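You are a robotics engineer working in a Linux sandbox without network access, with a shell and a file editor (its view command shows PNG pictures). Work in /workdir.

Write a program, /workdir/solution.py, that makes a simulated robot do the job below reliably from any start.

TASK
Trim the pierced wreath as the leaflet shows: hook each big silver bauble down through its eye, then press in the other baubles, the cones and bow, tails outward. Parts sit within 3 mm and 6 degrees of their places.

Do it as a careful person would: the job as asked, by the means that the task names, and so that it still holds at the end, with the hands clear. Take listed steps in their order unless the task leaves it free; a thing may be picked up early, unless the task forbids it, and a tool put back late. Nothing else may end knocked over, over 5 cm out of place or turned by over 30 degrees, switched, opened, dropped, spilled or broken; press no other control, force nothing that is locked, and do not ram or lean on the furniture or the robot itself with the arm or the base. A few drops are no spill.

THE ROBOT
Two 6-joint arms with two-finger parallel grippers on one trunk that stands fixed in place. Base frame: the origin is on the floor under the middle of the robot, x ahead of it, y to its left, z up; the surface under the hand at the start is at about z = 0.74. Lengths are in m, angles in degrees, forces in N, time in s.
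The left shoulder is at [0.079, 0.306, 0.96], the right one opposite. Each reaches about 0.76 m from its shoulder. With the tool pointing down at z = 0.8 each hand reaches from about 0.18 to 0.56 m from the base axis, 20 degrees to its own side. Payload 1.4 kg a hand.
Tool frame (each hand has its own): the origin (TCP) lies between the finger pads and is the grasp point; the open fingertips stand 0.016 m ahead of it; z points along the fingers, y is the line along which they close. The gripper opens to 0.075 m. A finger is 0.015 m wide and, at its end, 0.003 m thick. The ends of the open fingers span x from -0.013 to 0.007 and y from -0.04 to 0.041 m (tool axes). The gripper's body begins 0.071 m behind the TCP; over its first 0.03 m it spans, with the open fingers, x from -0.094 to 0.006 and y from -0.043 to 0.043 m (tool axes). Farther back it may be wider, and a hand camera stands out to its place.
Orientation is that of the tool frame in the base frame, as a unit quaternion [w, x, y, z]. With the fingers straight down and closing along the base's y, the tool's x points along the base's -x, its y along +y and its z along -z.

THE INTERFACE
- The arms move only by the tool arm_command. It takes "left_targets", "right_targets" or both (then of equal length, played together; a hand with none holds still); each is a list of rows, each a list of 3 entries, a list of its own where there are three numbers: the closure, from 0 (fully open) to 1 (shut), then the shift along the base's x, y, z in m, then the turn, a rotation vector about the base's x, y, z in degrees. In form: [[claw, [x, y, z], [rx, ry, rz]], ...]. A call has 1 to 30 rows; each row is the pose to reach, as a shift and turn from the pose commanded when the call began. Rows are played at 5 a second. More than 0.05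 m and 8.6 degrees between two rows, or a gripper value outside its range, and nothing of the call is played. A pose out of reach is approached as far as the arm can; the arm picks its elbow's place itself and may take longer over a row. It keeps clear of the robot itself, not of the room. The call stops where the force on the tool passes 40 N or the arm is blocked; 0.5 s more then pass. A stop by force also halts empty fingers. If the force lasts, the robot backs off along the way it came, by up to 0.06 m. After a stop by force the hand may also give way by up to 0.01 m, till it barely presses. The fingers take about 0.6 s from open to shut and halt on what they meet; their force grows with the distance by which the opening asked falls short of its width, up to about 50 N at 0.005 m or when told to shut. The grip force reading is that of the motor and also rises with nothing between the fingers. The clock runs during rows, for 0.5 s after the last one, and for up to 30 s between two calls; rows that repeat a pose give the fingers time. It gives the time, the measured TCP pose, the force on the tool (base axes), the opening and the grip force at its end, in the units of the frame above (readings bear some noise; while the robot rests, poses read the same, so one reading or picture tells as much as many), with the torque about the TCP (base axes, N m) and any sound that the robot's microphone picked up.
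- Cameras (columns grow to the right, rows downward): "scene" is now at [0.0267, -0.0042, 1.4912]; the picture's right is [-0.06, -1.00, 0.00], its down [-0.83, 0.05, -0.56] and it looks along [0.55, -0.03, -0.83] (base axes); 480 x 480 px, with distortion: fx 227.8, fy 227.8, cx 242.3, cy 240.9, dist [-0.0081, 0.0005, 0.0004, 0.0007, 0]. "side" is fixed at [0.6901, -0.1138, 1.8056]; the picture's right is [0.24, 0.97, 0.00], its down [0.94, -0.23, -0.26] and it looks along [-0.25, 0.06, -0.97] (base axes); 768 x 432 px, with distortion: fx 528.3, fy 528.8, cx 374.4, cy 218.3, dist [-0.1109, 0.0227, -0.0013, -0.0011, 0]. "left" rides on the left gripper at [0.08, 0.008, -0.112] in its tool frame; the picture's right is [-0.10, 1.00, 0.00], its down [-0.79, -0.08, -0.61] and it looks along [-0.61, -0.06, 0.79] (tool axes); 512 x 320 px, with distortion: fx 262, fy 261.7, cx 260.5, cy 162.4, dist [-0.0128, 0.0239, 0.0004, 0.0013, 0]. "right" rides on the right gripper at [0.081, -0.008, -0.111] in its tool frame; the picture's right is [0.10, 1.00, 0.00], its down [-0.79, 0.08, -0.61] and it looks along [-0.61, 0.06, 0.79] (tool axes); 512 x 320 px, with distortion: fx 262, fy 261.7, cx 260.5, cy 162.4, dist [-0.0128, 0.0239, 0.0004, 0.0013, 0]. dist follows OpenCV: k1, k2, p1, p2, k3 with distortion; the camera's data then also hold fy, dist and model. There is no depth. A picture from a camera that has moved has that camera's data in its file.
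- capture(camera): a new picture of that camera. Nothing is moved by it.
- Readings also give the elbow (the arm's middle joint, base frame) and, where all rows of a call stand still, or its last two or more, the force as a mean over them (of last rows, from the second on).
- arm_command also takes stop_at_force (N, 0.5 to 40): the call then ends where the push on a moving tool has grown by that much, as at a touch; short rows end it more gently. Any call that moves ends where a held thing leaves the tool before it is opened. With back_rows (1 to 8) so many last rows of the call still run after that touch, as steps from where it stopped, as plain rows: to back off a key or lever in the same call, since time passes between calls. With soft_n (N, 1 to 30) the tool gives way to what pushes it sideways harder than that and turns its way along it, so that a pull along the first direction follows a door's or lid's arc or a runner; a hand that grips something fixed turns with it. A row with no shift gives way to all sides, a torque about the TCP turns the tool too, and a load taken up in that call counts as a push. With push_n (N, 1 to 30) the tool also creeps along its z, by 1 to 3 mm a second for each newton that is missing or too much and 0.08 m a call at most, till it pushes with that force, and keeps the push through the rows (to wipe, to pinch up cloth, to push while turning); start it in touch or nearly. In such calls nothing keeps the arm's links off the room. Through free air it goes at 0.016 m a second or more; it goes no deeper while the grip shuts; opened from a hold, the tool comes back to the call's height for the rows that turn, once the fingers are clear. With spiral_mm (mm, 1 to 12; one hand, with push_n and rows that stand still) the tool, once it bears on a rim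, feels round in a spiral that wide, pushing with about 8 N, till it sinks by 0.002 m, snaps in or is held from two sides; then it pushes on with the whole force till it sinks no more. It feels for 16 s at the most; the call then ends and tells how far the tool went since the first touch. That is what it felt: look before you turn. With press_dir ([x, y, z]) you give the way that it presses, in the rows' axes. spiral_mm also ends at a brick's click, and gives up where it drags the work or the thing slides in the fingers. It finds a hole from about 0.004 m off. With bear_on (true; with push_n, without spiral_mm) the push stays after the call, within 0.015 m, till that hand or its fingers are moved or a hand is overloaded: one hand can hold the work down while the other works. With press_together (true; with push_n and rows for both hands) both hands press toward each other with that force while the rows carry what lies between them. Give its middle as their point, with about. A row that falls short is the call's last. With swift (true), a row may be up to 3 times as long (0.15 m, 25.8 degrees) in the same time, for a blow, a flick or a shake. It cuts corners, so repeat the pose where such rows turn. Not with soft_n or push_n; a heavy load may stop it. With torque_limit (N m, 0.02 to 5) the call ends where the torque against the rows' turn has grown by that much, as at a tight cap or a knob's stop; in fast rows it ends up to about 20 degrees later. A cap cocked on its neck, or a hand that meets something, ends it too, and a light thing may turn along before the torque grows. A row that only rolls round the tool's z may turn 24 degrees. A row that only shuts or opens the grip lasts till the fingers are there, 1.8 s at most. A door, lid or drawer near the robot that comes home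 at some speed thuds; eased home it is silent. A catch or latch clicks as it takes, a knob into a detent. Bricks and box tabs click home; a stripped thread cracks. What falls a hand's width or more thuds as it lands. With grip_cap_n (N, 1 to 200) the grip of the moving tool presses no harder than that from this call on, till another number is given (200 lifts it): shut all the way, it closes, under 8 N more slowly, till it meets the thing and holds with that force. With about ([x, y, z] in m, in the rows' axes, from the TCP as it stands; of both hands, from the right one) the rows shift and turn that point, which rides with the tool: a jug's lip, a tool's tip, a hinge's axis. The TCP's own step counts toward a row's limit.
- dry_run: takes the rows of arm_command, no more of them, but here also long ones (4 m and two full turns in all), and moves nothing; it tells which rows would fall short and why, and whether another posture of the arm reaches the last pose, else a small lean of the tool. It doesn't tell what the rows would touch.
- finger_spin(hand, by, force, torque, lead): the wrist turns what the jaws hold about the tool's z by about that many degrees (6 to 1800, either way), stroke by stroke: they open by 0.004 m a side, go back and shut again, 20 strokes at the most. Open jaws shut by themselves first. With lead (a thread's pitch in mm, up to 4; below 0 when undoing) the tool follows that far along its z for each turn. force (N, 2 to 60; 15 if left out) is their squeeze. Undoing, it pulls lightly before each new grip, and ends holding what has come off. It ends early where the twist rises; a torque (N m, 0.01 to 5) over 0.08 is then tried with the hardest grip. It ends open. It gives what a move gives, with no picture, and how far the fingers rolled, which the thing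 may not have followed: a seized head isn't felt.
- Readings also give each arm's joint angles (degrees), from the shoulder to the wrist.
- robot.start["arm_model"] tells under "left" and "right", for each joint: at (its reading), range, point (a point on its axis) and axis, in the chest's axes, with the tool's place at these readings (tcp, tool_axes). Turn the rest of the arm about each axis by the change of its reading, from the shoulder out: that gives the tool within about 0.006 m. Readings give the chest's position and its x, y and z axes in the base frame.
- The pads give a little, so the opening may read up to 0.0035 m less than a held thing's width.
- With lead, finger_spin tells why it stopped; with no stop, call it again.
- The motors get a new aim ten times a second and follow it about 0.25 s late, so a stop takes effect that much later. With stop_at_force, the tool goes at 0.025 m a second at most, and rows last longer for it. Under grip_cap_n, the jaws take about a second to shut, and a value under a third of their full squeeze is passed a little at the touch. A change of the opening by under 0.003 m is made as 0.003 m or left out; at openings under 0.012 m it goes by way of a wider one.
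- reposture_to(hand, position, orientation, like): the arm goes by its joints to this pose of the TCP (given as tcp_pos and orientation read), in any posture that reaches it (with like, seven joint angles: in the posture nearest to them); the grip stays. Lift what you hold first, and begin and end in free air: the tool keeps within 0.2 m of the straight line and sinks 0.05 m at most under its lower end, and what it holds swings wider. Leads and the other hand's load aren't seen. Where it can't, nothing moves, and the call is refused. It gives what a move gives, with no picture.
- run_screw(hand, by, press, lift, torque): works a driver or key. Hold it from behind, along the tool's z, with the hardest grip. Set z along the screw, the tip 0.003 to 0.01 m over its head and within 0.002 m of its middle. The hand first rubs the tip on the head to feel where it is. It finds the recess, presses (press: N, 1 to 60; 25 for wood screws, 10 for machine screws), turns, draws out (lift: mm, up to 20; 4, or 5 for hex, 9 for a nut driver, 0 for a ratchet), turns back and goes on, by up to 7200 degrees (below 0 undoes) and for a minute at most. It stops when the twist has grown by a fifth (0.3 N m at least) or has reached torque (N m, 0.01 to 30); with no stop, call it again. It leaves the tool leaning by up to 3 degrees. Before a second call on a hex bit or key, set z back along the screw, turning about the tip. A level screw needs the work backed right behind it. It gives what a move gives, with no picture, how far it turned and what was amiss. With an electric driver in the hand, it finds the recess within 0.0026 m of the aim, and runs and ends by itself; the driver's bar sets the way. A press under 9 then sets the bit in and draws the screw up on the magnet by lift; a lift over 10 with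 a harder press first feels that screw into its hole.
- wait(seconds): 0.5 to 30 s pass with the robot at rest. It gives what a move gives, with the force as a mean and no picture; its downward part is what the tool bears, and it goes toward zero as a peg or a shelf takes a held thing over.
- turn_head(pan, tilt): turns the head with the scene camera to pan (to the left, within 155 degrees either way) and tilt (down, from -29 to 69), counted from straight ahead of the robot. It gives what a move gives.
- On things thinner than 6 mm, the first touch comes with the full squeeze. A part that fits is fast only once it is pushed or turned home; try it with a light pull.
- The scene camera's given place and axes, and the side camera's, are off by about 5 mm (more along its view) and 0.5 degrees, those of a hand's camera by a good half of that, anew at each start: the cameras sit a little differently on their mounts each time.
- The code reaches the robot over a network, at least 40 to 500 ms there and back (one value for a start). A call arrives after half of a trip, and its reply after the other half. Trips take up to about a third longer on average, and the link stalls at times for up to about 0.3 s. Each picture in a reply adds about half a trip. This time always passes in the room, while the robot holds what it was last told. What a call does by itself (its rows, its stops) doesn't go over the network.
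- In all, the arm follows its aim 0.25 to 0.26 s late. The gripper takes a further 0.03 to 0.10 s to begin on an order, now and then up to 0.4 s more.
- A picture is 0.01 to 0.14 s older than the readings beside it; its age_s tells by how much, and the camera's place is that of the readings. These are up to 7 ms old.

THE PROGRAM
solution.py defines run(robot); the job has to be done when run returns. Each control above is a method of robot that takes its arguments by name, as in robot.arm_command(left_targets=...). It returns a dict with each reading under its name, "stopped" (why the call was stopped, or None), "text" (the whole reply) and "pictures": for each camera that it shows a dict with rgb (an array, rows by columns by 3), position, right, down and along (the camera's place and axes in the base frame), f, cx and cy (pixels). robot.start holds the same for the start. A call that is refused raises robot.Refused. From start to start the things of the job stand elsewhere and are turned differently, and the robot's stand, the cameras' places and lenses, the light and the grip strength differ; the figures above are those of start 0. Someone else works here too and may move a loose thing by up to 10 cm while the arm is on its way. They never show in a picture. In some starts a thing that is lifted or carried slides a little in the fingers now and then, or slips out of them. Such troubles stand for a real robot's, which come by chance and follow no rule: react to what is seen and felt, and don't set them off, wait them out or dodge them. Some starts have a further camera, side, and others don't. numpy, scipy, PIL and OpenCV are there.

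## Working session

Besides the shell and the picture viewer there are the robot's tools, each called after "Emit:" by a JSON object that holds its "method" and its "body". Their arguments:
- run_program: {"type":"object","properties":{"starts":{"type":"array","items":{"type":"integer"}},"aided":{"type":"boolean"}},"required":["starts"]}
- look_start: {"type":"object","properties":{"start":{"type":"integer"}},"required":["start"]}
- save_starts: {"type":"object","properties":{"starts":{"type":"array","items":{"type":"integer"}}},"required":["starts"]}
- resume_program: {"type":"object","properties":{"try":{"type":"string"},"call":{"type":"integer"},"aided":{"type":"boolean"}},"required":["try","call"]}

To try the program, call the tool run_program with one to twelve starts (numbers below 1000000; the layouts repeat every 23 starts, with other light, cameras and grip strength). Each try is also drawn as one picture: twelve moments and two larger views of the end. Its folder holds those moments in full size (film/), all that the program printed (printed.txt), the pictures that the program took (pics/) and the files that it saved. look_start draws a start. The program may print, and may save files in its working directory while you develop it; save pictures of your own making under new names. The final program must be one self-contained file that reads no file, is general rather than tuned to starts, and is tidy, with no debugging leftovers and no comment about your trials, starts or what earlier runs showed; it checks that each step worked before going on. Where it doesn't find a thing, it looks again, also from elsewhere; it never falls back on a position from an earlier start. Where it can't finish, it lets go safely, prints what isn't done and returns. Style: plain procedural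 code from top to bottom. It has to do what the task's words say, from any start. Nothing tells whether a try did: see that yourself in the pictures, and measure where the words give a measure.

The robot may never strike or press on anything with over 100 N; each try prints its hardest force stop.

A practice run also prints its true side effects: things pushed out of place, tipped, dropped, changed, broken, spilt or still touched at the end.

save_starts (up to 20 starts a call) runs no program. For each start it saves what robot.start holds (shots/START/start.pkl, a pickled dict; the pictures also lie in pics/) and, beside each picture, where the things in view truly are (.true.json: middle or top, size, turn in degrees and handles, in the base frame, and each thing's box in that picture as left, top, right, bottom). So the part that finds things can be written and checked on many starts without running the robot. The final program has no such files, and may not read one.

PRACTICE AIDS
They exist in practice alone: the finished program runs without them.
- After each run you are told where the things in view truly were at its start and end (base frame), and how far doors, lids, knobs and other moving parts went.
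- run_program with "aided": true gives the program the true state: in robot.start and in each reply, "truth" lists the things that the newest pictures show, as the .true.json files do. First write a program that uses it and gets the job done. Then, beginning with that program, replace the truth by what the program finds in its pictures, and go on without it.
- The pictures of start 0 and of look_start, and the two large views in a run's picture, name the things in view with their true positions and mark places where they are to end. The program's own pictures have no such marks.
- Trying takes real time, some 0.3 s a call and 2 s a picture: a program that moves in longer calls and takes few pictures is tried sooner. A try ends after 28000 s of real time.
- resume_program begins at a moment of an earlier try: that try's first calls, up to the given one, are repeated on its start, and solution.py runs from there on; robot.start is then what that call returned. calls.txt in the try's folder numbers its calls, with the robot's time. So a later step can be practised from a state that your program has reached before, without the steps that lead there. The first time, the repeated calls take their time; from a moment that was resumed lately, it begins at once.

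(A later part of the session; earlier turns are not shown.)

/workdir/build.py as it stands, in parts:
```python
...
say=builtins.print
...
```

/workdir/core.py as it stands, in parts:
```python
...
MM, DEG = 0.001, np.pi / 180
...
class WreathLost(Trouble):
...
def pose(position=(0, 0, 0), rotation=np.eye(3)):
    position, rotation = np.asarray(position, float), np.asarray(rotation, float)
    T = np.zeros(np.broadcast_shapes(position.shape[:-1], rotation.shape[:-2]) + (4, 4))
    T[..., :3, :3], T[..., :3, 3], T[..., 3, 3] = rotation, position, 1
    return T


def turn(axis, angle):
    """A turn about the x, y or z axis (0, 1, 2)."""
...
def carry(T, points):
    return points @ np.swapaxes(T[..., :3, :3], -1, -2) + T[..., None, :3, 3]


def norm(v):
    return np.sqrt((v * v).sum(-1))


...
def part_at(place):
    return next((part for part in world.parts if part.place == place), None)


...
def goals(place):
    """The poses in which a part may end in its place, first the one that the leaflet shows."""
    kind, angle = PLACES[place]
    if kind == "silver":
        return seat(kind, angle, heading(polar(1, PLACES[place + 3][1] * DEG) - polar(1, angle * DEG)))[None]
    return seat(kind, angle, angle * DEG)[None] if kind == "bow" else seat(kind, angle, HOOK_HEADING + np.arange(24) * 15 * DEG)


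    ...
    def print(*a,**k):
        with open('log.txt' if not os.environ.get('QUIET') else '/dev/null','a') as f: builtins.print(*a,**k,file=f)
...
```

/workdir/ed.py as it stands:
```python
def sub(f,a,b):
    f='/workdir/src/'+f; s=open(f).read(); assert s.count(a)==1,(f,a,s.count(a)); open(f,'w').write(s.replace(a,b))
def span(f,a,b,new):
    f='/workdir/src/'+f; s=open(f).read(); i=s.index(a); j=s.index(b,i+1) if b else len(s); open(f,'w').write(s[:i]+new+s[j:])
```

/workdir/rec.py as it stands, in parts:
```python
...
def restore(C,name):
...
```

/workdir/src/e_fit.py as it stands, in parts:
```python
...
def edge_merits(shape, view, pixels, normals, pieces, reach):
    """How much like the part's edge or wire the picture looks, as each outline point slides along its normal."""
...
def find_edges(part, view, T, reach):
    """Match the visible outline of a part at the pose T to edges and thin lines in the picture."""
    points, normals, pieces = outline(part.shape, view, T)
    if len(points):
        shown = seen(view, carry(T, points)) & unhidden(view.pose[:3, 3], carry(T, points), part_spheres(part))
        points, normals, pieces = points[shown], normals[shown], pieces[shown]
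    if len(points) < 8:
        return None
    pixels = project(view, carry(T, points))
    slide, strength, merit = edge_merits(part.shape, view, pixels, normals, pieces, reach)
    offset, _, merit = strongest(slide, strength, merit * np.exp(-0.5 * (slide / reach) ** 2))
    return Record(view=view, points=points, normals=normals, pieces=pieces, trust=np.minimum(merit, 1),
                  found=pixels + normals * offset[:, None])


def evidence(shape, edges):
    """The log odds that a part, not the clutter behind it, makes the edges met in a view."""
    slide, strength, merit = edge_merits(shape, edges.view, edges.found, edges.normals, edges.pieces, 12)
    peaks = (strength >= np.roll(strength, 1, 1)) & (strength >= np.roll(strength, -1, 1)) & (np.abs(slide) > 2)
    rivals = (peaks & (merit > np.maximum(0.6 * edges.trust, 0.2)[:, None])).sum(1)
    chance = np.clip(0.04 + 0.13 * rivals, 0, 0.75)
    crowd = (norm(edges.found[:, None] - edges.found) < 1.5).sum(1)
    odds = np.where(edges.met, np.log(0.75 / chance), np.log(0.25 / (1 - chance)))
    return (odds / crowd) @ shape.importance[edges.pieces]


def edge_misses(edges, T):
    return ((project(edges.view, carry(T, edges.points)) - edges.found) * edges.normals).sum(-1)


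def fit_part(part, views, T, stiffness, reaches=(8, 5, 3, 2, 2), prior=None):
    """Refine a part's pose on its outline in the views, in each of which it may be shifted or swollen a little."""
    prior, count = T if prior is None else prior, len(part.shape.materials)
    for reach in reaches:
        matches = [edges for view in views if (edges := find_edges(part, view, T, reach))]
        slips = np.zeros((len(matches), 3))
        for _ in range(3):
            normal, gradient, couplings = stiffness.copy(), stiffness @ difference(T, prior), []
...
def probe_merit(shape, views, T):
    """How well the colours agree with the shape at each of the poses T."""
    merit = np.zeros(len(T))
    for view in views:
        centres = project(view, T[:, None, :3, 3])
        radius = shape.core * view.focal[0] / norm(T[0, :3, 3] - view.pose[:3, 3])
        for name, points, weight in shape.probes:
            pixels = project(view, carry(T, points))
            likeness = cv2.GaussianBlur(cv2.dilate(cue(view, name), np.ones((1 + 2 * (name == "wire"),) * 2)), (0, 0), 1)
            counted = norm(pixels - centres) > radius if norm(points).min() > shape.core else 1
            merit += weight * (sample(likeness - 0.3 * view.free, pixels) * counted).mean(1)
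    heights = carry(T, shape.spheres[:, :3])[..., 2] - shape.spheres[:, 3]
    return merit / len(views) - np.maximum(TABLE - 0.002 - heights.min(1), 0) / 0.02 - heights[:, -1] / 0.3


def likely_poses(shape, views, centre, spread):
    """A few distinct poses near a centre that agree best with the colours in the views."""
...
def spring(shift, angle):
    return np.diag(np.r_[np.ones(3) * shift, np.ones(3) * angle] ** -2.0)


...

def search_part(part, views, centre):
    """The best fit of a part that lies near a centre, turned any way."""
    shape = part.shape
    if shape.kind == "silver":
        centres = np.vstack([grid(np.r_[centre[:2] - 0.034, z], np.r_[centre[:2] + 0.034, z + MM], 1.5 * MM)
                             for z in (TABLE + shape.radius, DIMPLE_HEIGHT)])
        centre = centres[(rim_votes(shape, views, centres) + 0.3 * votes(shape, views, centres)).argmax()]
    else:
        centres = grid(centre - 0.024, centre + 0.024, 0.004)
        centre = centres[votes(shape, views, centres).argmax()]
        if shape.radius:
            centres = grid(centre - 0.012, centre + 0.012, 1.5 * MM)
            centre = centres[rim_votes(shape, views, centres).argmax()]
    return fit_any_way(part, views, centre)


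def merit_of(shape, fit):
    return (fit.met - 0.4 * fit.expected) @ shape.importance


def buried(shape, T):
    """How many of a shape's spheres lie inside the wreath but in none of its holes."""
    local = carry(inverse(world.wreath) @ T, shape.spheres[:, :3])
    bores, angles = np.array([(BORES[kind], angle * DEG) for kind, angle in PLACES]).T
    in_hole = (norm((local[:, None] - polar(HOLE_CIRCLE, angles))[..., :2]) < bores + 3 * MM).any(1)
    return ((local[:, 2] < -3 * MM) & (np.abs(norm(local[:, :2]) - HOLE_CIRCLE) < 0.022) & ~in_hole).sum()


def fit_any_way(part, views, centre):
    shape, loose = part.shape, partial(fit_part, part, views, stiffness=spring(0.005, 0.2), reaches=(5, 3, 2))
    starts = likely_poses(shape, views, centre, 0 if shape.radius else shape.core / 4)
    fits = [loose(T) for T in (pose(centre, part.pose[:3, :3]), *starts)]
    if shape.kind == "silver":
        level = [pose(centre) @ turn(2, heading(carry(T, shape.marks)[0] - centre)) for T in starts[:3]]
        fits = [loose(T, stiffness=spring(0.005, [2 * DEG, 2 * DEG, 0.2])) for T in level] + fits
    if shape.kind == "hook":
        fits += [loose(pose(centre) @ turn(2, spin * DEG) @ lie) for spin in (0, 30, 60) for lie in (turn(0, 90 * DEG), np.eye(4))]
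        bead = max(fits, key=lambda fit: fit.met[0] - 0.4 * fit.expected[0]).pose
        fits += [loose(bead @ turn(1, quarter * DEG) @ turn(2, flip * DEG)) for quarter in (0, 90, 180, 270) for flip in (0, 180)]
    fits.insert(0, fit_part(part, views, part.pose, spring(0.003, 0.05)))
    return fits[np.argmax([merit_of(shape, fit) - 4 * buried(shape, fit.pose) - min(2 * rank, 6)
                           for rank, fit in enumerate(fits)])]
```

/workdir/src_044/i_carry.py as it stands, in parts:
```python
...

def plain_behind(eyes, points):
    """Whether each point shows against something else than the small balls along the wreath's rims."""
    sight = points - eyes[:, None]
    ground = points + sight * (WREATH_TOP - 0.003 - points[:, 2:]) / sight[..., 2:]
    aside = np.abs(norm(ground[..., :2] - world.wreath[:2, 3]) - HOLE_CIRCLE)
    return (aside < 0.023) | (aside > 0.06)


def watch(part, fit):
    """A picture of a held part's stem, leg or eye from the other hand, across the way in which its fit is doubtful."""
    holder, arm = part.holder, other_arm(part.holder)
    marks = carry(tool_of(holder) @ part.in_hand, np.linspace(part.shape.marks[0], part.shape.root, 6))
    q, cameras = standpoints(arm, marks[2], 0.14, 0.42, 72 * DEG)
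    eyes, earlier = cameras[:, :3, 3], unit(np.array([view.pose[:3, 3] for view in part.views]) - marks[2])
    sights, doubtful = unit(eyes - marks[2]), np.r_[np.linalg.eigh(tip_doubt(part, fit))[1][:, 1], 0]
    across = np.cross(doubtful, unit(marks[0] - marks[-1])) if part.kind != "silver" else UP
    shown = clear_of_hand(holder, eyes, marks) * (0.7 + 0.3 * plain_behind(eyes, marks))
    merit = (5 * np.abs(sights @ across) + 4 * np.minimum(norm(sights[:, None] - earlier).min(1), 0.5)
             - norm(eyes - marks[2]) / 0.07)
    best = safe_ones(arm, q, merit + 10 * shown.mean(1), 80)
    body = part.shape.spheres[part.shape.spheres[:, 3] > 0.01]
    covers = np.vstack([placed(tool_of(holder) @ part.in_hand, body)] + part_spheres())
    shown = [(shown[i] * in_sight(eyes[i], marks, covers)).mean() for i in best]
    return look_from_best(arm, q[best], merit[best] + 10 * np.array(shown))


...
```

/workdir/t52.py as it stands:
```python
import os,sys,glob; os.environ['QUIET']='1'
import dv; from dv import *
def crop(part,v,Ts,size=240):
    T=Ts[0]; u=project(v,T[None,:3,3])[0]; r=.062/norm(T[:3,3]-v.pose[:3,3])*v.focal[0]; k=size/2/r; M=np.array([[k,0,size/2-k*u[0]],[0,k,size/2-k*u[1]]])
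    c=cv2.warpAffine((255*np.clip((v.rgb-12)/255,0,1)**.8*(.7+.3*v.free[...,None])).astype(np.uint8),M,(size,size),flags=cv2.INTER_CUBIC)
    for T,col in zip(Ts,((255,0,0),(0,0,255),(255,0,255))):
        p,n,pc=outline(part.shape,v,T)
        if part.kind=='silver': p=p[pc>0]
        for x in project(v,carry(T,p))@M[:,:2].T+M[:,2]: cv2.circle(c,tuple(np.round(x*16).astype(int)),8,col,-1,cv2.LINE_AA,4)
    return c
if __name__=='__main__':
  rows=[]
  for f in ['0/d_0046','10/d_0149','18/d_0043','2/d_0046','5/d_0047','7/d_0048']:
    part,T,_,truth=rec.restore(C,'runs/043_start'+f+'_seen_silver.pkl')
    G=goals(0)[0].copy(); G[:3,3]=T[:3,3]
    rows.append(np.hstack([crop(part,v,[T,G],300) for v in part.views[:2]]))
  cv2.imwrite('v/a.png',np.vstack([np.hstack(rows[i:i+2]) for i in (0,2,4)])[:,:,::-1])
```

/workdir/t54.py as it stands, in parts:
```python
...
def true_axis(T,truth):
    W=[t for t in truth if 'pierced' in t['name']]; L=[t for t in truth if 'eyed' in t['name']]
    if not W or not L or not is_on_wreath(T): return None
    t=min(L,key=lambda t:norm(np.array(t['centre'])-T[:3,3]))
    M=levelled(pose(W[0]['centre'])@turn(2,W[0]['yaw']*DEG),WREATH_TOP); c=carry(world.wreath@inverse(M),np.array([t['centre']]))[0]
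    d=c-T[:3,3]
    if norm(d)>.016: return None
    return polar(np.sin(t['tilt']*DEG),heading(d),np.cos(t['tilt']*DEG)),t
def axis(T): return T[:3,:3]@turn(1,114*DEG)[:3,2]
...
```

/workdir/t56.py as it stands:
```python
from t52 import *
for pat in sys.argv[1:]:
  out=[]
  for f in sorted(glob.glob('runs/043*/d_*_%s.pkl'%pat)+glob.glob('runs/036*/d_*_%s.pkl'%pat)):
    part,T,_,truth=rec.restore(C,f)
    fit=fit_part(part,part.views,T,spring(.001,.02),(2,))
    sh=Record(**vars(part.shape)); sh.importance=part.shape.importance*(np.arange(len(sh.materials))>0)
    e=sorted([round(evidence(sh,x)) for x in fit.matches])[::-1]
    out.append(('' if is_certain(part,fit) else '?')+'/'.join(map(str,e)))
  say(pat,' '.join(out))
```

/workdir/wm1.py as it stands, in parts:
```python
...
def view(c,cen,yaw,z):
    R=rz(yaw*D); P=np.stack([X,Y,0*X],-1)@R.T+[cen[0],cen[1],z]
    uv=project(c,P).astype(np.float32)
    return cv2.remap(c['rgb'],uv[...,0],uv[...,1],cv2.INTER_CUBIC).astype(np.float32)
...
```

```bash
cd /workdir; cat > e8.py <<'EOF'
from ed import *
span('e_fit.py','def evidence(','def edge_misses(','''def evidence(shape, edges):
    """For each point matched in a view, the log odds that the part made what is seen there, not clutter behind it."""
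    slide, strength, merit = edge_merits(shape, edges.view, edges.found, edges.normals, edges.pieces, 12)
    peaks = (strength >= np.roll(strength, 1, 1)) & (strength >= np.roll(strength, -1, 1)) & (np.abs(slide) > 2)
    rivals = (peaks & (merit > np.maximum(0.6 * edges.trust, 0.2)[:, None])).sum(1)
    chance = np.clip(0.04 + 0.13 * rivals, 0, 0.75)
    crowd = (norm(edges.found[:, None] - edges.found) < 1.5).sum(1)
    return np.where(edges.met, np.log(0.75 / chance), np.log(0.25 / (1 - chance))) / crowd * shape.importance[edges.pieces]


def merit_of(shape, fit, first_piece=0):
    """The evidence for a fit. Its best view counts half, since any one picture can be matched by chance."""
    odds = [evidence(shape, edges)[edges.pieces >= first_piece].sum() for edges in fit.matches]
    return sum(odds) - 0.5 * max([0, *odds])


def proof_of(shape, fit):
    """The evidence for the stem, legs or eye alone, which tell how the part is turned."""
    return merit_of(shape, fit, 1)


''')
sub('e_fit.py','''def merit_of(shape, fit):
    return (fit.met - 0.4 * fit.expected) @ shape.importance


''','')
sub('e_fit.py','''            counted = norm''','''            usual = np.maximum(0.3 * view.free, cv2.blur(likeness, (17, 17)) * (name == "wire"))
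            counted = norm''')
sub('e_fit.py','likeness - 0.3 * view.free, pixels','likeness - usual, pixels')
sub('e_fit.py','''def search_part(part, views, centre):
    """The best fit of a part that lies near a centre, turned any way."""''','''def search_part(part, views, centre, hints=()):
    """The best fit of a part that lies near a centre, turned any way; the poses hints are given some credit."""''')
sub('e_fit.py','return fit_any_way(part, views, centre)','return fit_any_way(part, views, centre, hints)')
span('e_fit.py','def fit_any_way(','    if shape.kind == "hook":\n        fits +=','''def fit_any_way(part, views, centre, hints):
    shape, loose = part.shape, partial(fit_part, part, views, stiffness=spring(0.005, 0.2), reaches=(5, 3, 2))
    starts = likely_poses(shape, views, centre, 0 if shape.radius else shape.core / 4)
    favoured = [fit_part(part, views, T, spring(0.003, 0.05), (5, 3, 2, 2)) for T in hints]
    fits = [loose(T) for T in [pose(centre, T[:3, :3]) for T in hints] + list(starts)]
    if shape.kind == "silver":
        level = pose(centre) @ turn(2, np.arange(72) * 5 * DEG)
        merits = probe_merit(shape, views, level)
        peaks = [i for i in np.argsort(-merits) if merits[i] == np.roll(merits, 2 - i)[:5].max()]
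        favoured += [loose(T, stiffness=spring(0.005, [2 * DEG, 2 * DEG, 0.1])) for T in level[peaks[:4]]]
''')
span('e_fit.py','    fits.insert(0, fit_part(','XXXEND','') if False else None
s=open('/workdir/src/e_fit.py').read()
i=s.index('    fits.insert(0, fit_part(')
s=s[:i]+'''    credits = [7] * len(hints) + [4] * (len(favoured) - len(hints)) + [0] * len(fits)
    fits = favoured + fits
    return fits[np.argmax([merit_of(shape, fit) - 7 * buried(shape, fit.pose) + credit for fit, credit in zip(fits, credits)])]
'''
open('/workdir/src/e_fit.py','w').write(s)
EOF
python3 e8.py; python3 build.py; cat > t57.py <<'EOF'
from t54 import *
import time
res=[]
for f in sorted(glob.glob('runs/043*/d_*_seen_silver.pkl')):
    part,T,_,truth=rec.restore(C,f)
    a=true_axis(T,truth or [])
    if a is None: continue
    a,t=a; t0=time.time(); fit=search_part(part,part.views,T[:3,3]); e=np.arccos(np.clip(axis(fit.pose)@a,-1,1))/DEG
    res.append((round(e),round(proof_of(part.shape,fit)),t['tilt'],f[14:-16]))
say('good',sorted(r[1] for r in res if r[0]<15)); say('bad',[r for r in res if r[0]>=15],time.time()-t0)
EOF
python3 t57.py
```

```text
good [2, 3, 6, 7, 7, 8, 8, 8, 9, 9, 9, 10, 10, 10, 11, 12, 12, 12, 12, 13, 13, 13, 13, 14, 14, 14, 15, 15, 15, 15, 15, 17, 17, 18, 18, 18, 19, 28, 31, 35, 37]
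bad [(126, 14, 38, '0/d_0139'), (43, 7, 120, '0/d_0198'), (144, 5, 93, '0/d_0283'), (78, 12, 115, '0/d_0542'), (48, 4, 111, '10/d_0193'), (59, 13, 116, '10/d_0343'), (153, 13, 113, '10/d_0495'), (100, 8, 110, '12/d_0120'), (92, 13, 113, '12/d_0139'), (96, 3, 113, '18/d_0043'), (47, 8, 112, '18/d_0180'), (51, 5, 115, '2/d_0046'), (90, 1, 49, '2/d_0163'), (86, 17, 110, '2/d_0260'), (29, 4, 120, '2/d_0325'), (85, 9, 117, '4/d_0050'), (33, 4, 117, '5/d_0047'), (68, 7, 108, '5/d_0123'), (67, 13, 116, '7/d_0048'), (107, 2, 32, '7/d_0195'), (52, 10, 116, '7/d_0357'), (45, 12, 114, '7/d_0499'), (41, 9, 116, '9/d_0077')] 0.24373912811279297
```

```bash
cd /workdir; cat > t58.py <<'EOF'
from t54 import *
rows=[]
for f in ['0/d_0542','10/d_0495','12/d_0139','2/d_0260','7/d_0048','7/d_0499']:
    part,T,_,truth=rec.restore(C,'runs/043_start'+f+'_seen_silver.pkl')
    fit=search_part(part,part.views,T[:3,3]); g=fit_part(part,part.views,T,spring(.001,.02),(2,))
    say(f,[[np.round(np.bincount(e.pieces,evidence(part.shape,e),3))[1:].tolist() for e in x.matches] for x in (fit,g)])
    rows.append(np.hstack([crop(part,v,[fit.pose],300) for v in part.views[:2]]))
cv2.imwrite('v/a.png',np.vstack([np.hstack(rows[i:i+2]) for i in (0,2,4)])[:,:,::-1])
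EOF
python3 t58.py
```

```text
0/d_0542 [[[0.0, 6.0], [0.0, 11.0]], [[1.0, 8.0], [0.0, 2.0]]]
10/d_0495 [[[0.0, 5.0], [2.0, 4.0]], [[0.0, 5.0], [2.0, 3.0]]]
12/d_0139 [[[2.0, 8.0], [0.0, 7.0]], [[0.0, 6.0], [1.0, 5.0]]]
2/d_0260 [[[0.0, 17.0], [0.0, 8.0]], [[0.0, 2.0], [-3.0, 3.0]]]
7/d_0048 [[[-1.0, 13.0], [-0.0, 8.0]], [[0.0, 3.0], [2.0, 6.0]]]
7/d_0499 [[[-0.0, 15.0], [0.0, 5.0]], [[0.0, 6.0], [1.0, 0.0]]]
```

View /workdir/v/a.png

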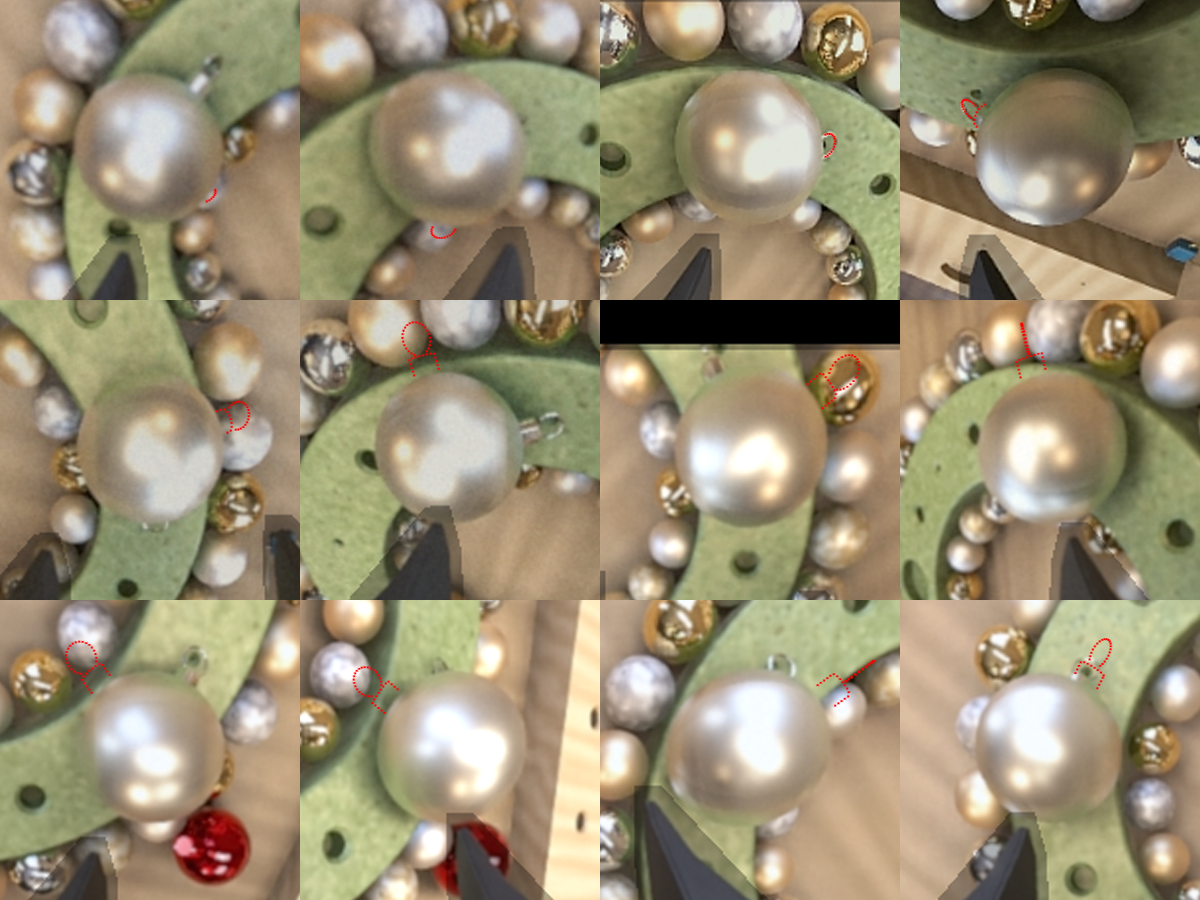

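```bash
cd /workdir; cat > e8.py <<'EOF'
from ed import *
s=open('/workdir/src/i_carry.py').read()
i,j=s.index('def plain_behind('),s.index('def watch(')
f=s[i:j]; open('/workdir/src/i_carry.py','w').write(s[:i]+s[j:])
sub('e_fit.py','def evidence(',f+'def evidence(')
sub('e_fit.py','chance = np.clip(0.04 + 0.13 * rivals, 0, 0.75)','''plain = plain_behind(edges.view.pose[None, :3, 3], edges.at)[0] | (np.array(shape.materials) != "wire")[edges.pieces]
    chance = np.clip(0.04 + 0.09 * rivals + 0.5 * ~plain, 0, 0.72)''')
sub('e_fit.py','''    return Record(view=view, points=points, normals=normals, pieces=pieces, trust=np.minimum(merit, 1),
''','''    return Record(view=view, points=points, at=carry(T, points), normals=normals, pieces=pieces, trust=np.minimum(merit, 1),
''')
sub('e_fit.py','''            counted = norm(pixels - centres) > radius if norm(points).min() > shape.core else 1
''','''            counted = norm(pixels - centres) > radius if norm(points).min() > shape.core else 1
            if shape.kind == "silver":
                counted = counted * plain_behind(view.pose[None, :3, 3], carry(T, points).reshape(-1, 3)).reshape(len(T), -1)
''')
EOF
python3 e8.py; python3 build.py; python3 t57.py; python3 t56.py 2>&1 | tail -1; sed -i 's/sh=Record.*//; s/round(evidence(sh,x))/round(evidence(part.shape,x)[x.pieces>0].sum())/' t56.py; python3 t56.py hand_hook
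```

```text
good [1, 2, 2, 3, 3, 3, 4, 4, 4, 5, 5, 6, 6, 6, 8, 9, 10, 10, 10, 11, 12, 12, 13, 13, 13, 14, 15, 15, 16, 16, 16, 17, 17, 17, 17, 17, 18, 18, 18, 18, 19, 20, 20, 20, 21, 24, 24, 25, 25, 26, 27, 42, 43, 44, 47]
bad [(90, 0, 38, '0/d_0139'), (89, 1, 120, '0/d_0198'), (144, 4, 93, '0/d_0283'), (48, 1, 111, '10/d_0193'), (73, 1, 49, '2/d_0163'), (40, 1, 110, '2/d_0260'), (65, 2, 120, '2/d_0325'), (34, 3, 108, '5/d_0123'), (123, 0, 32, '7/d_0195')] 0.252532958984375
hand_hook ?2/0 27/3/0 18/10 35/23 40/28 33/21 26/13 27/12 27/7 11/11/0 22/7/1/0 15/15 26/20/-5 ?13/-2/-23 28/11 28/26 29/3 27/7 33/31 29/13 38/27/8 47/35 33/27 31/15
```

```bash
cd /workdir; grep -h -A1 "^  eye" runs/043_start*/log.txt | grep -v "^--" | grep -E "eye" | sed 's/  */ /g' | cut -c1-110; cat > t59.py <<'EOF'
from t54 import *
for f in sorted(glob.glob('runs/043*/d_*_hand_hook.pkl')):
    part,T,_,truth=rec.restore(C,f)
    pl=min(range(3),key=lambda p:norm(goals(p+3)[0][:2,3]-T[:2,3])); b=part_at(pl)
    if not b or norm(goals(pl+3)[0][:2,3]-T[:2,3])>.03: continue
    fit=fit_part(b,part.views,goals(pl)[0],spring(MM,[3*DEG,3*DEG,10*DEG]))
    off=carry(fit.pose,b.shape.marks)[0]-carry(goals(pl)[0],b.shape.marks)[0]
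    say(f[14:-14],pl,np.round(off*1e3,1),'proof %.0f'%proof_of(b.shape,fit),fit.met,fit.expected)
EOF
python3 t59.py
```

```text
 eye [-0.65 0.26 -1.14] [102. 11. 29.] [128. 16. 35.]
 eye [-1.63 1.8 -0.92] [101. 8. 24.] [115. 13. 25.]
 eye [ 2.92 -1.02 -1.12] [105. 11. 19.] [120. 11. 22.]
 eye [ 0.37 -1.32 -1.72] [108. 8. 25.] [129. 9. 32.]
 eye [-0.51 -0.18 0.02] [77. 5. 17.] [99. 6. 18.]
 eye [ 1.9 -0.5 -1.85] [83. 7. 18.] [106. 9. 19.]
 eye [3.37 1.25 2.1 ] [116. 14. 27.] [152. 18. 40.]
 eye [-1.2 -1.52 -0.81] [122. 12. 29.] [143. 14. 33.]
 eye [-1.39 -0.77 -1.81] [97. 7. 21.] [122. 9. 29.]
 eye [-0.88 0.38 -1.36] [97. 13. 42.] [116. 29. 43.]
 eye [-1.09 -0. 0.54] [96. 12. 31.] [110. 19. 37.]
 eye [-0.37 -0.96 -0.13] [125. 6. 20.] [141. 7. 32.]
 eye [-0.77 -0.15 -0.48] [84. 6. 26.] [102. 13. 35.]
 eye [ 0.05 0.92 -0.03] [168. 17. 42.] [188. 26. 53.]
 eye [ 0.25 -1.01 1.67] [95. 11. 26.] [114. 23. 38.]
 eye [ 2.31 -3.82 2.07] [88. 8. 13.] [112. 10. 23.]
 eye [-0.56 0.32 0.83] [100. 26. 37.] [109. 32. 44.]
15/d_0160 0 [-0.6  0.3 -1.1] proof 12 [102.  11.  29.] [128.  16.  35.]
15/d_0253 1 [-1.6  1.8 -0.9] proof 13 [101.   8.  24.] [115.  13.  25.]
15/d_0350 2 [ 2.9 -1.  -1.1] proof 3 [105.  11.  19.] [120.  11.  22.]
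16/d_0165 0 [ 0.4 -1.3 -1.7] proof 8 [108.   8.  25.] [129.   9.  32.]
16/d_0317 1 [-0.5 -0.2  0. ] proof 2 [77.  5. 17.] [99.  6. 18.]
16/d_0354 1 [3.  0.7 0.6] proof 11 [72. 10. 19.] [95. 11. 26.]
16/d_0362 1 [ 2.1 -0.5 -1.6] proof 6 [126.   7.  34.] [140.  13.  36.]
16/d_0376 1 [ 1.8 -0.9 -2.2] proof 9 [163.  16.  40.] [196.  25.  46.]
16/d_0387 1 [ 1.9 -0.5 -1.9] proof 3 [83.  7. 18.] [106.   9.  19.]
16/d_0423 1 [3.4 1.2 2.1] proof 3 [116.  14.  27.] [152.  18.  40.]
18/d_0401 0 [-1.2 -1.5 -0.8] proof 14 [122.  12.  29.] [143.  14.  33.]
20/d_0199 0 [-1.4 -0.8 -1.8] proof 7 [97.  7. 21.] [122.   9.  29.]
20/d_0236 1 [-0.9  0.4 -1.4] proof 13 [97. 13. 42.] [116.  29.  43.]
20/d_0333 2 [-1.1 -0.   0.5] proof 15 [96. 12. 31.] [110.  19.  37.]
4/d_0250 0 [-0.4 -1.  -0.1] proof 7 [125.   6.  20.] [141.   7.  32.]
4/d_0345 1 [-0.8 -0.1 -0.5] proof 9 [84.  6. 26.] [102.  13.  35.]
5/d_0470 0 [ 0.1  0.9 -0. ] proof 25 [168.  17.  42.] [188.  26.  53.]
9/d_0294 0 [ 0.2 -1.   1.7] proof 4 [95. 11. 26.] [114.  23.  38.]
9/d_0387 1 [ 2.3 -3.8  2.1] proof -0 [88.  8. 13.] [112.  10.  23.]
9/d_0451 2 [-0.6  0.3  0.8] proof 29 [100.  26.  37.] [109.  32.  44.]
```

```bash
cd /workdir; cat > t60.py <<'EOF'
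import glob,re,numpy as np
for f in sorted(glob.glob('runs/043*/log.txt')+glob.glob('runs/04[012]*/log.txt')):
    L=open(f).read().splitlines()
    for i,l in enumerate(L):
        m=re.search(r'closed on (19.4|7.9).* tool \[(.*?)\].*gap (\S+)',l)
        if not m: continue
        p=np.array(m.group(2).split(),float)
        if p[2]>785: continue
        g=[x for x in L[max(i-6,0):i] if 'at grip' in x][-1]; miss=np.array(re.search(r'at grip \[(.*?)\]',g).group(1).split(),float)
        pl=[x for x in L[:i] if 'plan cost' in x][-1]; leg=re.search(r"legs \[\('(.)', \d+, (\d+)",pl)
        nxt=[x for x in L[i+1:i+14] if not x.startswith(' ') or 'to pass' in x or 'in hand' in x][:1]
        print(f[5:-8],leg.groups(),np.round(p).astype(int),np.round(miss[:3],1),m.group(1),m.group(3),re.sub(' +',' ',nxt[0])[:50] if nxt else '')
EOF
python3 t60.py
```

```text
043_start12 ('L', '14') [416 233 757] [ 1.3 -0.2  1.4] 19.4 17.7  to pass [ 0.71 -0.04 0.05 -1.36 4.75 0.48] [40. 1
043_start12 ('L', '1') [244 237 757] [-2.4 -5.8  0. ] 19.4 18.0 
043_start12 ('L', '12') [556 306 756] [-0.  -0.4  1.8] 19.4 18.0 
043_start15 ('L', '3') [318 276 756] [0.7 0.2 0.8] 19.4 18.0  to pass [ 0.09 -0.56 -0.6 0.51 -0.5 -0.56] [33. 0
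043_start15 ('L', '5') [471 290 756] [-0.1 -0.3  0.6] 19.4 18.0 
043_start15 ('R', '0') [300 -74 756] [-0.3  0.3  0.6] 19.4 18.0  to pass [-0.23 0.32 -0.9 0.88 -0.23 -0.66] [39. 0
043_start15 ('L', '11') [553 359 758] [-1.1 -0.1 -0. ] 19.4 17.6 
043_start15 ('R', '1') [417  67 755] [-0.4  0.1  1.8] 19.4 18.0  to pass [-1.71 -0.25 -1.14 0.15 -0.18 1.04] [37. 
043_start16 ('L', '4') [501 191 755] [ 0.1 -0.4  1.4] 19.4 18.0  to pass [-0.17 -0.11 -0.79 0.04 -0.21 -1.22] [35.
043_start16 ('L', '13') [212 286 758] [ 4.2 -0.4 -0.1] 19.4 18.0 the left arm stopped: stopped in row 10 (left hand
043_start16 ('L', '21') [577 280 757] [ 0.2 -0.1  1. ] 19.4 18.0  to pass [ 0.3 0.15 -0.18 -0.45 2.43 0.08] [35. 1.
043_start16 ('L', '5') [399 280 784] [-0.3 -0.1  0.4] 19.4 18.0 
043_start18 ('L', '3') [495 278 755] [-1.4 -0.   1.6] 19.4 18.0  to pass [ 0.69 -0.28 -0.88 0.47 1.25 -1.13] [46. 
043_start18 ('L', '11') [249 330 757] [ 0.7 -0.4  1. ] 19.4 17.8 STEP place 4 n 448 t 942
043_start18 ('R', '13') [407  87 755] [0.7 0.6 2.5] 19.4 17.8 the right arm stopped: stopped in row 17 (right ha
043_start20 ('L', '6') [272 287 756] [-1.4  0.6  1.2] 19.4 18.2 STEP place 3 n 152 t 330
043_start20 ('L', '8') [360 355 784] [ 0.5 -0.2  0.7] 19.4 17.8  to pass [ 0.83 0.43 -2.08 -0.61 13.91 -0.33] [46.
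043_start20 ('L', '0') [258 331 756] [1.5 0.1 0.8] 19.4 18.2 
043_start20 ('R', '6') [269 -49 755] [1.3 0.8 2. ] 19.4 18.2  to pass [ 0.88 0.36 -3.03 0.03 6.18 0.78] [52. 0.
043_start4 ('L', '0') [346 248 755] [-3.6  0.3  1.1] 19.4 18.2 STEP place 3 n 195 t 392
043_start4 ('L', '4') [269 205 757] [ 1.6 -0.3  0.1] 19.4 0.0 the hook part was not gripped as planned
043_start4 ('L', '6') [263 221 757] [-0.1 -1.   0.2] 19.4 17.9  to pass [ 1.13 0.54 0.83 0.09 -0.7 1.49] [41. 0. 
043_start4 ('L', '13') [210 229 757] [0.9 0.6 1.1] 19.4 18.2 STEP place 4 n 293 t 592
043_start4 ('R', '7') [248 -76 756] [-0.2  0.7  1.2] 19.4 18.2  to pass [ 0.8 0.59 -2.82 0.75 8.53 -0.09] [41. 0.
043_start4 ('L', '7') [222 352 758] [4.  0.6 0.6] 19.4 6.1 the hook part was not gripped as planned
043_start4 ('L', '3') [226 351 756] [ 5.8 -1.2  0.6] 19.4 0.0 the hook part was not gripped as planned
043_start5 ('L', '9') [483 129 757] [ 1.4 -0.1  0.3] 19.4 18.0 STEP place 3 n 429 t 920
043_start5 ('L', '5') [423 206 784] [-0.5 -1.4  0.3] 19.4 17.9  to pass [ 1.53 -0.69 -1.87 -0.31 6.83 -0.2 ] [45.
043_start5 ('L', '6') [271 230 757] [-0.9  0.3  0.4] 19.4 18.2 
043_start9 ('L', '9') [264 270 757] [-0.2 -0.2  0.5] 19.4 18.2  to pass [ 0.92 -0.59 -2.19 -0.11 8.93 -0.23] [33.
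043_start9 ('L', '6') [431 311 757] [-0.4  2.6  0.3] 19.4 17.8 STEP place 4 n 348 t 696
043_start9 ('R', '6') [285 -71 756] [0.6 1.2 1.3] 19.4 17.8  to pass [-0.04 0.54 -0.57 -0.03 0.04 -0.08] [40. 
043_start9 ('L', '2') [505 281 756] [0.2 0.6 0.6] 19.4 18.1  to pass [ 1.03 -0.39 0.17 -0.69 0.19 0.46] [47. 0
043_start9 ('L', '5') [561 445 757] [ 1.2  0.3 -0.2] 19.4 17.8 STEP place 4 n 537 t 1096
```

```bash
cd /workdir; cat runs/043*/log.txt | grep -v "^ " | grep -v -E "^STEP|^VERDICT|^Not done" | sed -E 's/row [0-9]+/row N/' | cut -c1-230 | sort | uniq -c | sort -rn
```

```text
     10 there is no way to bring the hook part to its place
      9 the silver part keeps turning in the fingers
      7 the hook part was not gripped as planned
      6 the silver part has moved in the fingers
      4 the hook part is not where it was
      4 no free way for the left arm
      3 there is no way to move the hook part
      3 there is no better spot for the hook part
      3 the wreath is not where it was
      3 the right arm does not reach
      3 the left arm stopped: stopped in row N (left hand): the held thing left the tool; the commanded pose is now the measured one
      3 the hook part does not go in
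      3 no free way for the right arm
      2 the silver part is not where it was
      2 the silver bauble's eye is not over the hole
      2 the right arm stopped: stopped in row N (right hand): the held thing left the tool; the commanded pose is now the measured one
      2 the right arm cannot go straight on
      1 the silver part was not gripped as planned
      1 the right arm stopped: stopped in row N (left hand): the held thing left the tool; the commanded pose is now the measured one
      1 the right arm stopped: row N (row 1: the arm would meet the robot's body; short by 0.004 m and 0.0 degrees)
      1 the left arm stopped: row N (row 4: joint 4 at its end (1 is at the shoulder); short by 0.006 m and 2.0 degrees)
      1 the left arm stopped: row N (row 3: joint 4 at its end (1 is at the shoulder); short by 0.007 m and 0.0 degrees)
      1 the left arm stopped: row N (row 1: joint 6 at its end (1 is at the shoulder); short by 0.003 m and 1.0 degrees)
      1 the left arm stopped: row N (row 18: joint 4 at its end (1 is at the shoulder); short by 0.023 m and 4.0 degrees)
      1 the left arm cannot go straight on
      1 the hook part is not seen in the fingers
```

```bash
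cd /workdir; for d in runs/043*; do grep -n -B3 -A4 "left the tool" $d/log.txt | grep -v register | sed -E 's/ +/ /g; s/ F \[[^]]*\]//; s/; the commanded.*//' | cut -c1-190 | sed "s/^/${d:14} /" ; done | grep -v -E "^\S+ --" | grep -v "plan cost" | head -60
```

```text
0 229- MOVED ['eyed', 'bauble'] [0.327, -0.162, 0.837] 99.0 65 -> [0.326, -0.161, 0.836] 99.0 65 n 322
0 230- at grip [-0.16 0.63 -0.2 0.33 -0.01 -0. ] t=656 n=325 tool [ 342.31 -168.05 854.48] gap 65.3 []
0 231- MOVED ['eyed', 'bauble'] [0.326, -0.161, 0.836] 99.0 65 -> [0.323, -0.156, 0.824] 102.0 61 n 326
0 232:the right arm stopped: stopped in row 4 (right hand): the held thing left the tool
0 233-STEP place 0 n 327 t 660
0 235- MOVED ['eyed', 'bauble'] [0.323, -0.156, 0.824] 102.0 61 -> [0.321, -0.164, 0.833] 102.0 62 n 328
0 236- MOVED ['eyed', 'bauble'] [0.321, -0.164, 0.833] 102.0 62 -> [0.264, -0.001, 0.829] 136.0 66 n 331
12 152- to pass [ 0.71 -0.04 0.05 -1.36 4.75 0.48] [40. 1. 0.] [51. 1. 0.] [-0.06 -0.08 0.17 0.07 0.54 -0.02] ('TRUE', [0.236, 0.257, 0.744], 0.0, 90)
12 153- MOVED ['wreath', 'hook'] [0.293, -0.001, 0.883] 7.0 25 -> [0.291, -0.001, 0.883] 5.0 23 n 211
12 154- MOVED ['wreath', 'hook'] [0.291, -0.001, 0.883] 5.0 23 -> [0.212, -0.081, 0.745] 74.0 85 n 214
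12 155:the right arm stopped: stopped in row 1 (left hand): the held thing left the tool
12 156- MOVED ['wreath', 'hook'] [0.212, -0.081, 0.745] 74.0 85 -> [0.211, -0.056, 0.744] -113.0 90 n 215
12 157-STEP place 3 n 215 t 401
12 158-STEP place 3 n 224 t 424
12 159- examine hook [526.13 176.18 729. ] z [-0.14 -0.43 0.89] [0. 0. 0.] [0. 0. 0.] ('TRUE', [0.557, 0.301, 0.744], 46.0, 90)
16 130- closed on 19.4 t=395 n=209 tool [212.14 285.74 757.82] gap 18.0 ['snap']
16 131- MOVED ['wreath', 'hook'] [0.215, 0.288, 0.744] 72.0 90 -> [0.229, 0.287, 0.782] 74.0 89 n 210
16 132- MOVED ['wreath', 'hook'] [0.229, 0.287, 0.782] 74.0 89 -> [0.397, 0.282, 0.772] 58.0 90 n 212
16 133:the left arm stopped: stopped in row 10 (left hand): the held thing left the tool
16 134-STEP place 4 n 213 t 408
16 135-STEP place 4 n 220 t 423
16 136- examine hook [420.48 141.12 736.89] z [ 0.53 0.3 -0.79] [0. 0. 3.] [47. 2. 4.] ('TRUE', [0.397, 0.282, 0.772], 58.0, 90)
16 137- examine hook [416.97 143.71 737.43] z [ 0.7 -0.19 -0.69] [0. 1. 0.] [51. 4. 2.] ('TRUE', [0.397, 0.282, 0.772], 58.0, 90)
16 474- MOVED ['eyed', 'bauble'] [0.431, 0.183, 0.825] -108.0 105 -> [0.439, 0.185, 0.822] -111.0 109 n 601
16 475- MOVED ['wreath', 'hook'] [0.382, -0.054, 0.762] 34.0 157 -> [0.391, -0.055, 0.762] 31.0 180 n 601
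16 476- MOVED ['wreath', 'hook'] [0.4, 0.173, 0.806] 158.0 10 -> [0.403, 0.175, 0.801] 132.0 10 n 601
16 477:the left arm stopped: stopped in row 10 (left hand): the held thing left the tool
16 478- MOVED ['pierced', 'wreath'] [0.315, 0.119, 0.781] 46.0 10 -> [0.128, 0.484, 0.989] 162.0 28 n 602
16 479- MOVED ['eyed', 'bauble'] [0.439, 0.185, 0.822] -111.0 109 -> [0.21, 0.486, 1.054] 91.0 113 n 602
16 480- MOVED ['eyed', 'bauble'] [0.292, 0.017, 0.799] -3.0 90 -> [-0.013, 0.526, 1.006] -75.0 92 n 602
16 481- MOVED ['wreath', 'hook'] [0.403, 0.175, 0.801] 132.0 10 -> [0.033, 0.527, 0.998] -130.0 29 n 602
18 292- closed on 19.4 t=990 n=468 tool [407.36 87.32 755.27] gap 17.8 []
18 293- MOVED ['wreath', 'hook'] [0.409, 0.092, 0.745] -40.0 86 -> [0.408, 0.09, 0.78] -41.0 86 n 469
18 294- MOVED ['wreath', 'hook'] [0.408, 0.09, 0.78] -41.0 86 -> [0.456, -0.035, 0.774] -145.0 90 n 470
18 295:the right arm stopped: stopped in row 17 (right hand): the held thing left the tool
18 296-STEP place 4 n 471 t 999
18 297-STEP place 4 n 478 t 1015
18 298- examine hook [ 298.88 -314.56 743.11] z [ 0.89 -0.44 0.07] [0. 0. 0.] [48. 2. 4.] ('TRUE', [0.411, -0.018, 0.769], -96.0, 0)
18 299- examine hook [ 306.12 -314.85 729.08] z [-0.02 -0.02 1. ] [0. 3. 0.] [83. 27. 9.] ('TRUE', [0.411, -0.018, 0.769], -96.0, 0)
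18 306- before the grip [-0.12 -1.29 -0.1 -0.1 -0.03 0.76] [38. 18. 8.] [42. 18. 9.]
18 307- at grip [-0.62 -2.33 1.56 -0.1 -0.48 -0.41] t=1089 n=520 tool [598.71 342.01 756.38] gap 28.8 []
18 308- MOVED ['wreath', 'hook'] [0.6, 0.347, 0.744] -31.0 90 -> [0.587, 0.342, 0.744] -5.0 90 n 521
18 309:the left arm stopped: stopped in row 1 (left hand): the held thing left the tool
18 310-STEP place 4 n 522 t 1094
18 311- MOVED ['wreath', 'hook'] [0.587, 0.342, 0.744] -5.0 90 -> [0.585, 0.341, 0.744] 0.0 90 n 523
18 312-Not done: the hook part at -171 degrees on the wreath.
18 313-Not done: the hook part at 102 degrees on the wreath.
```

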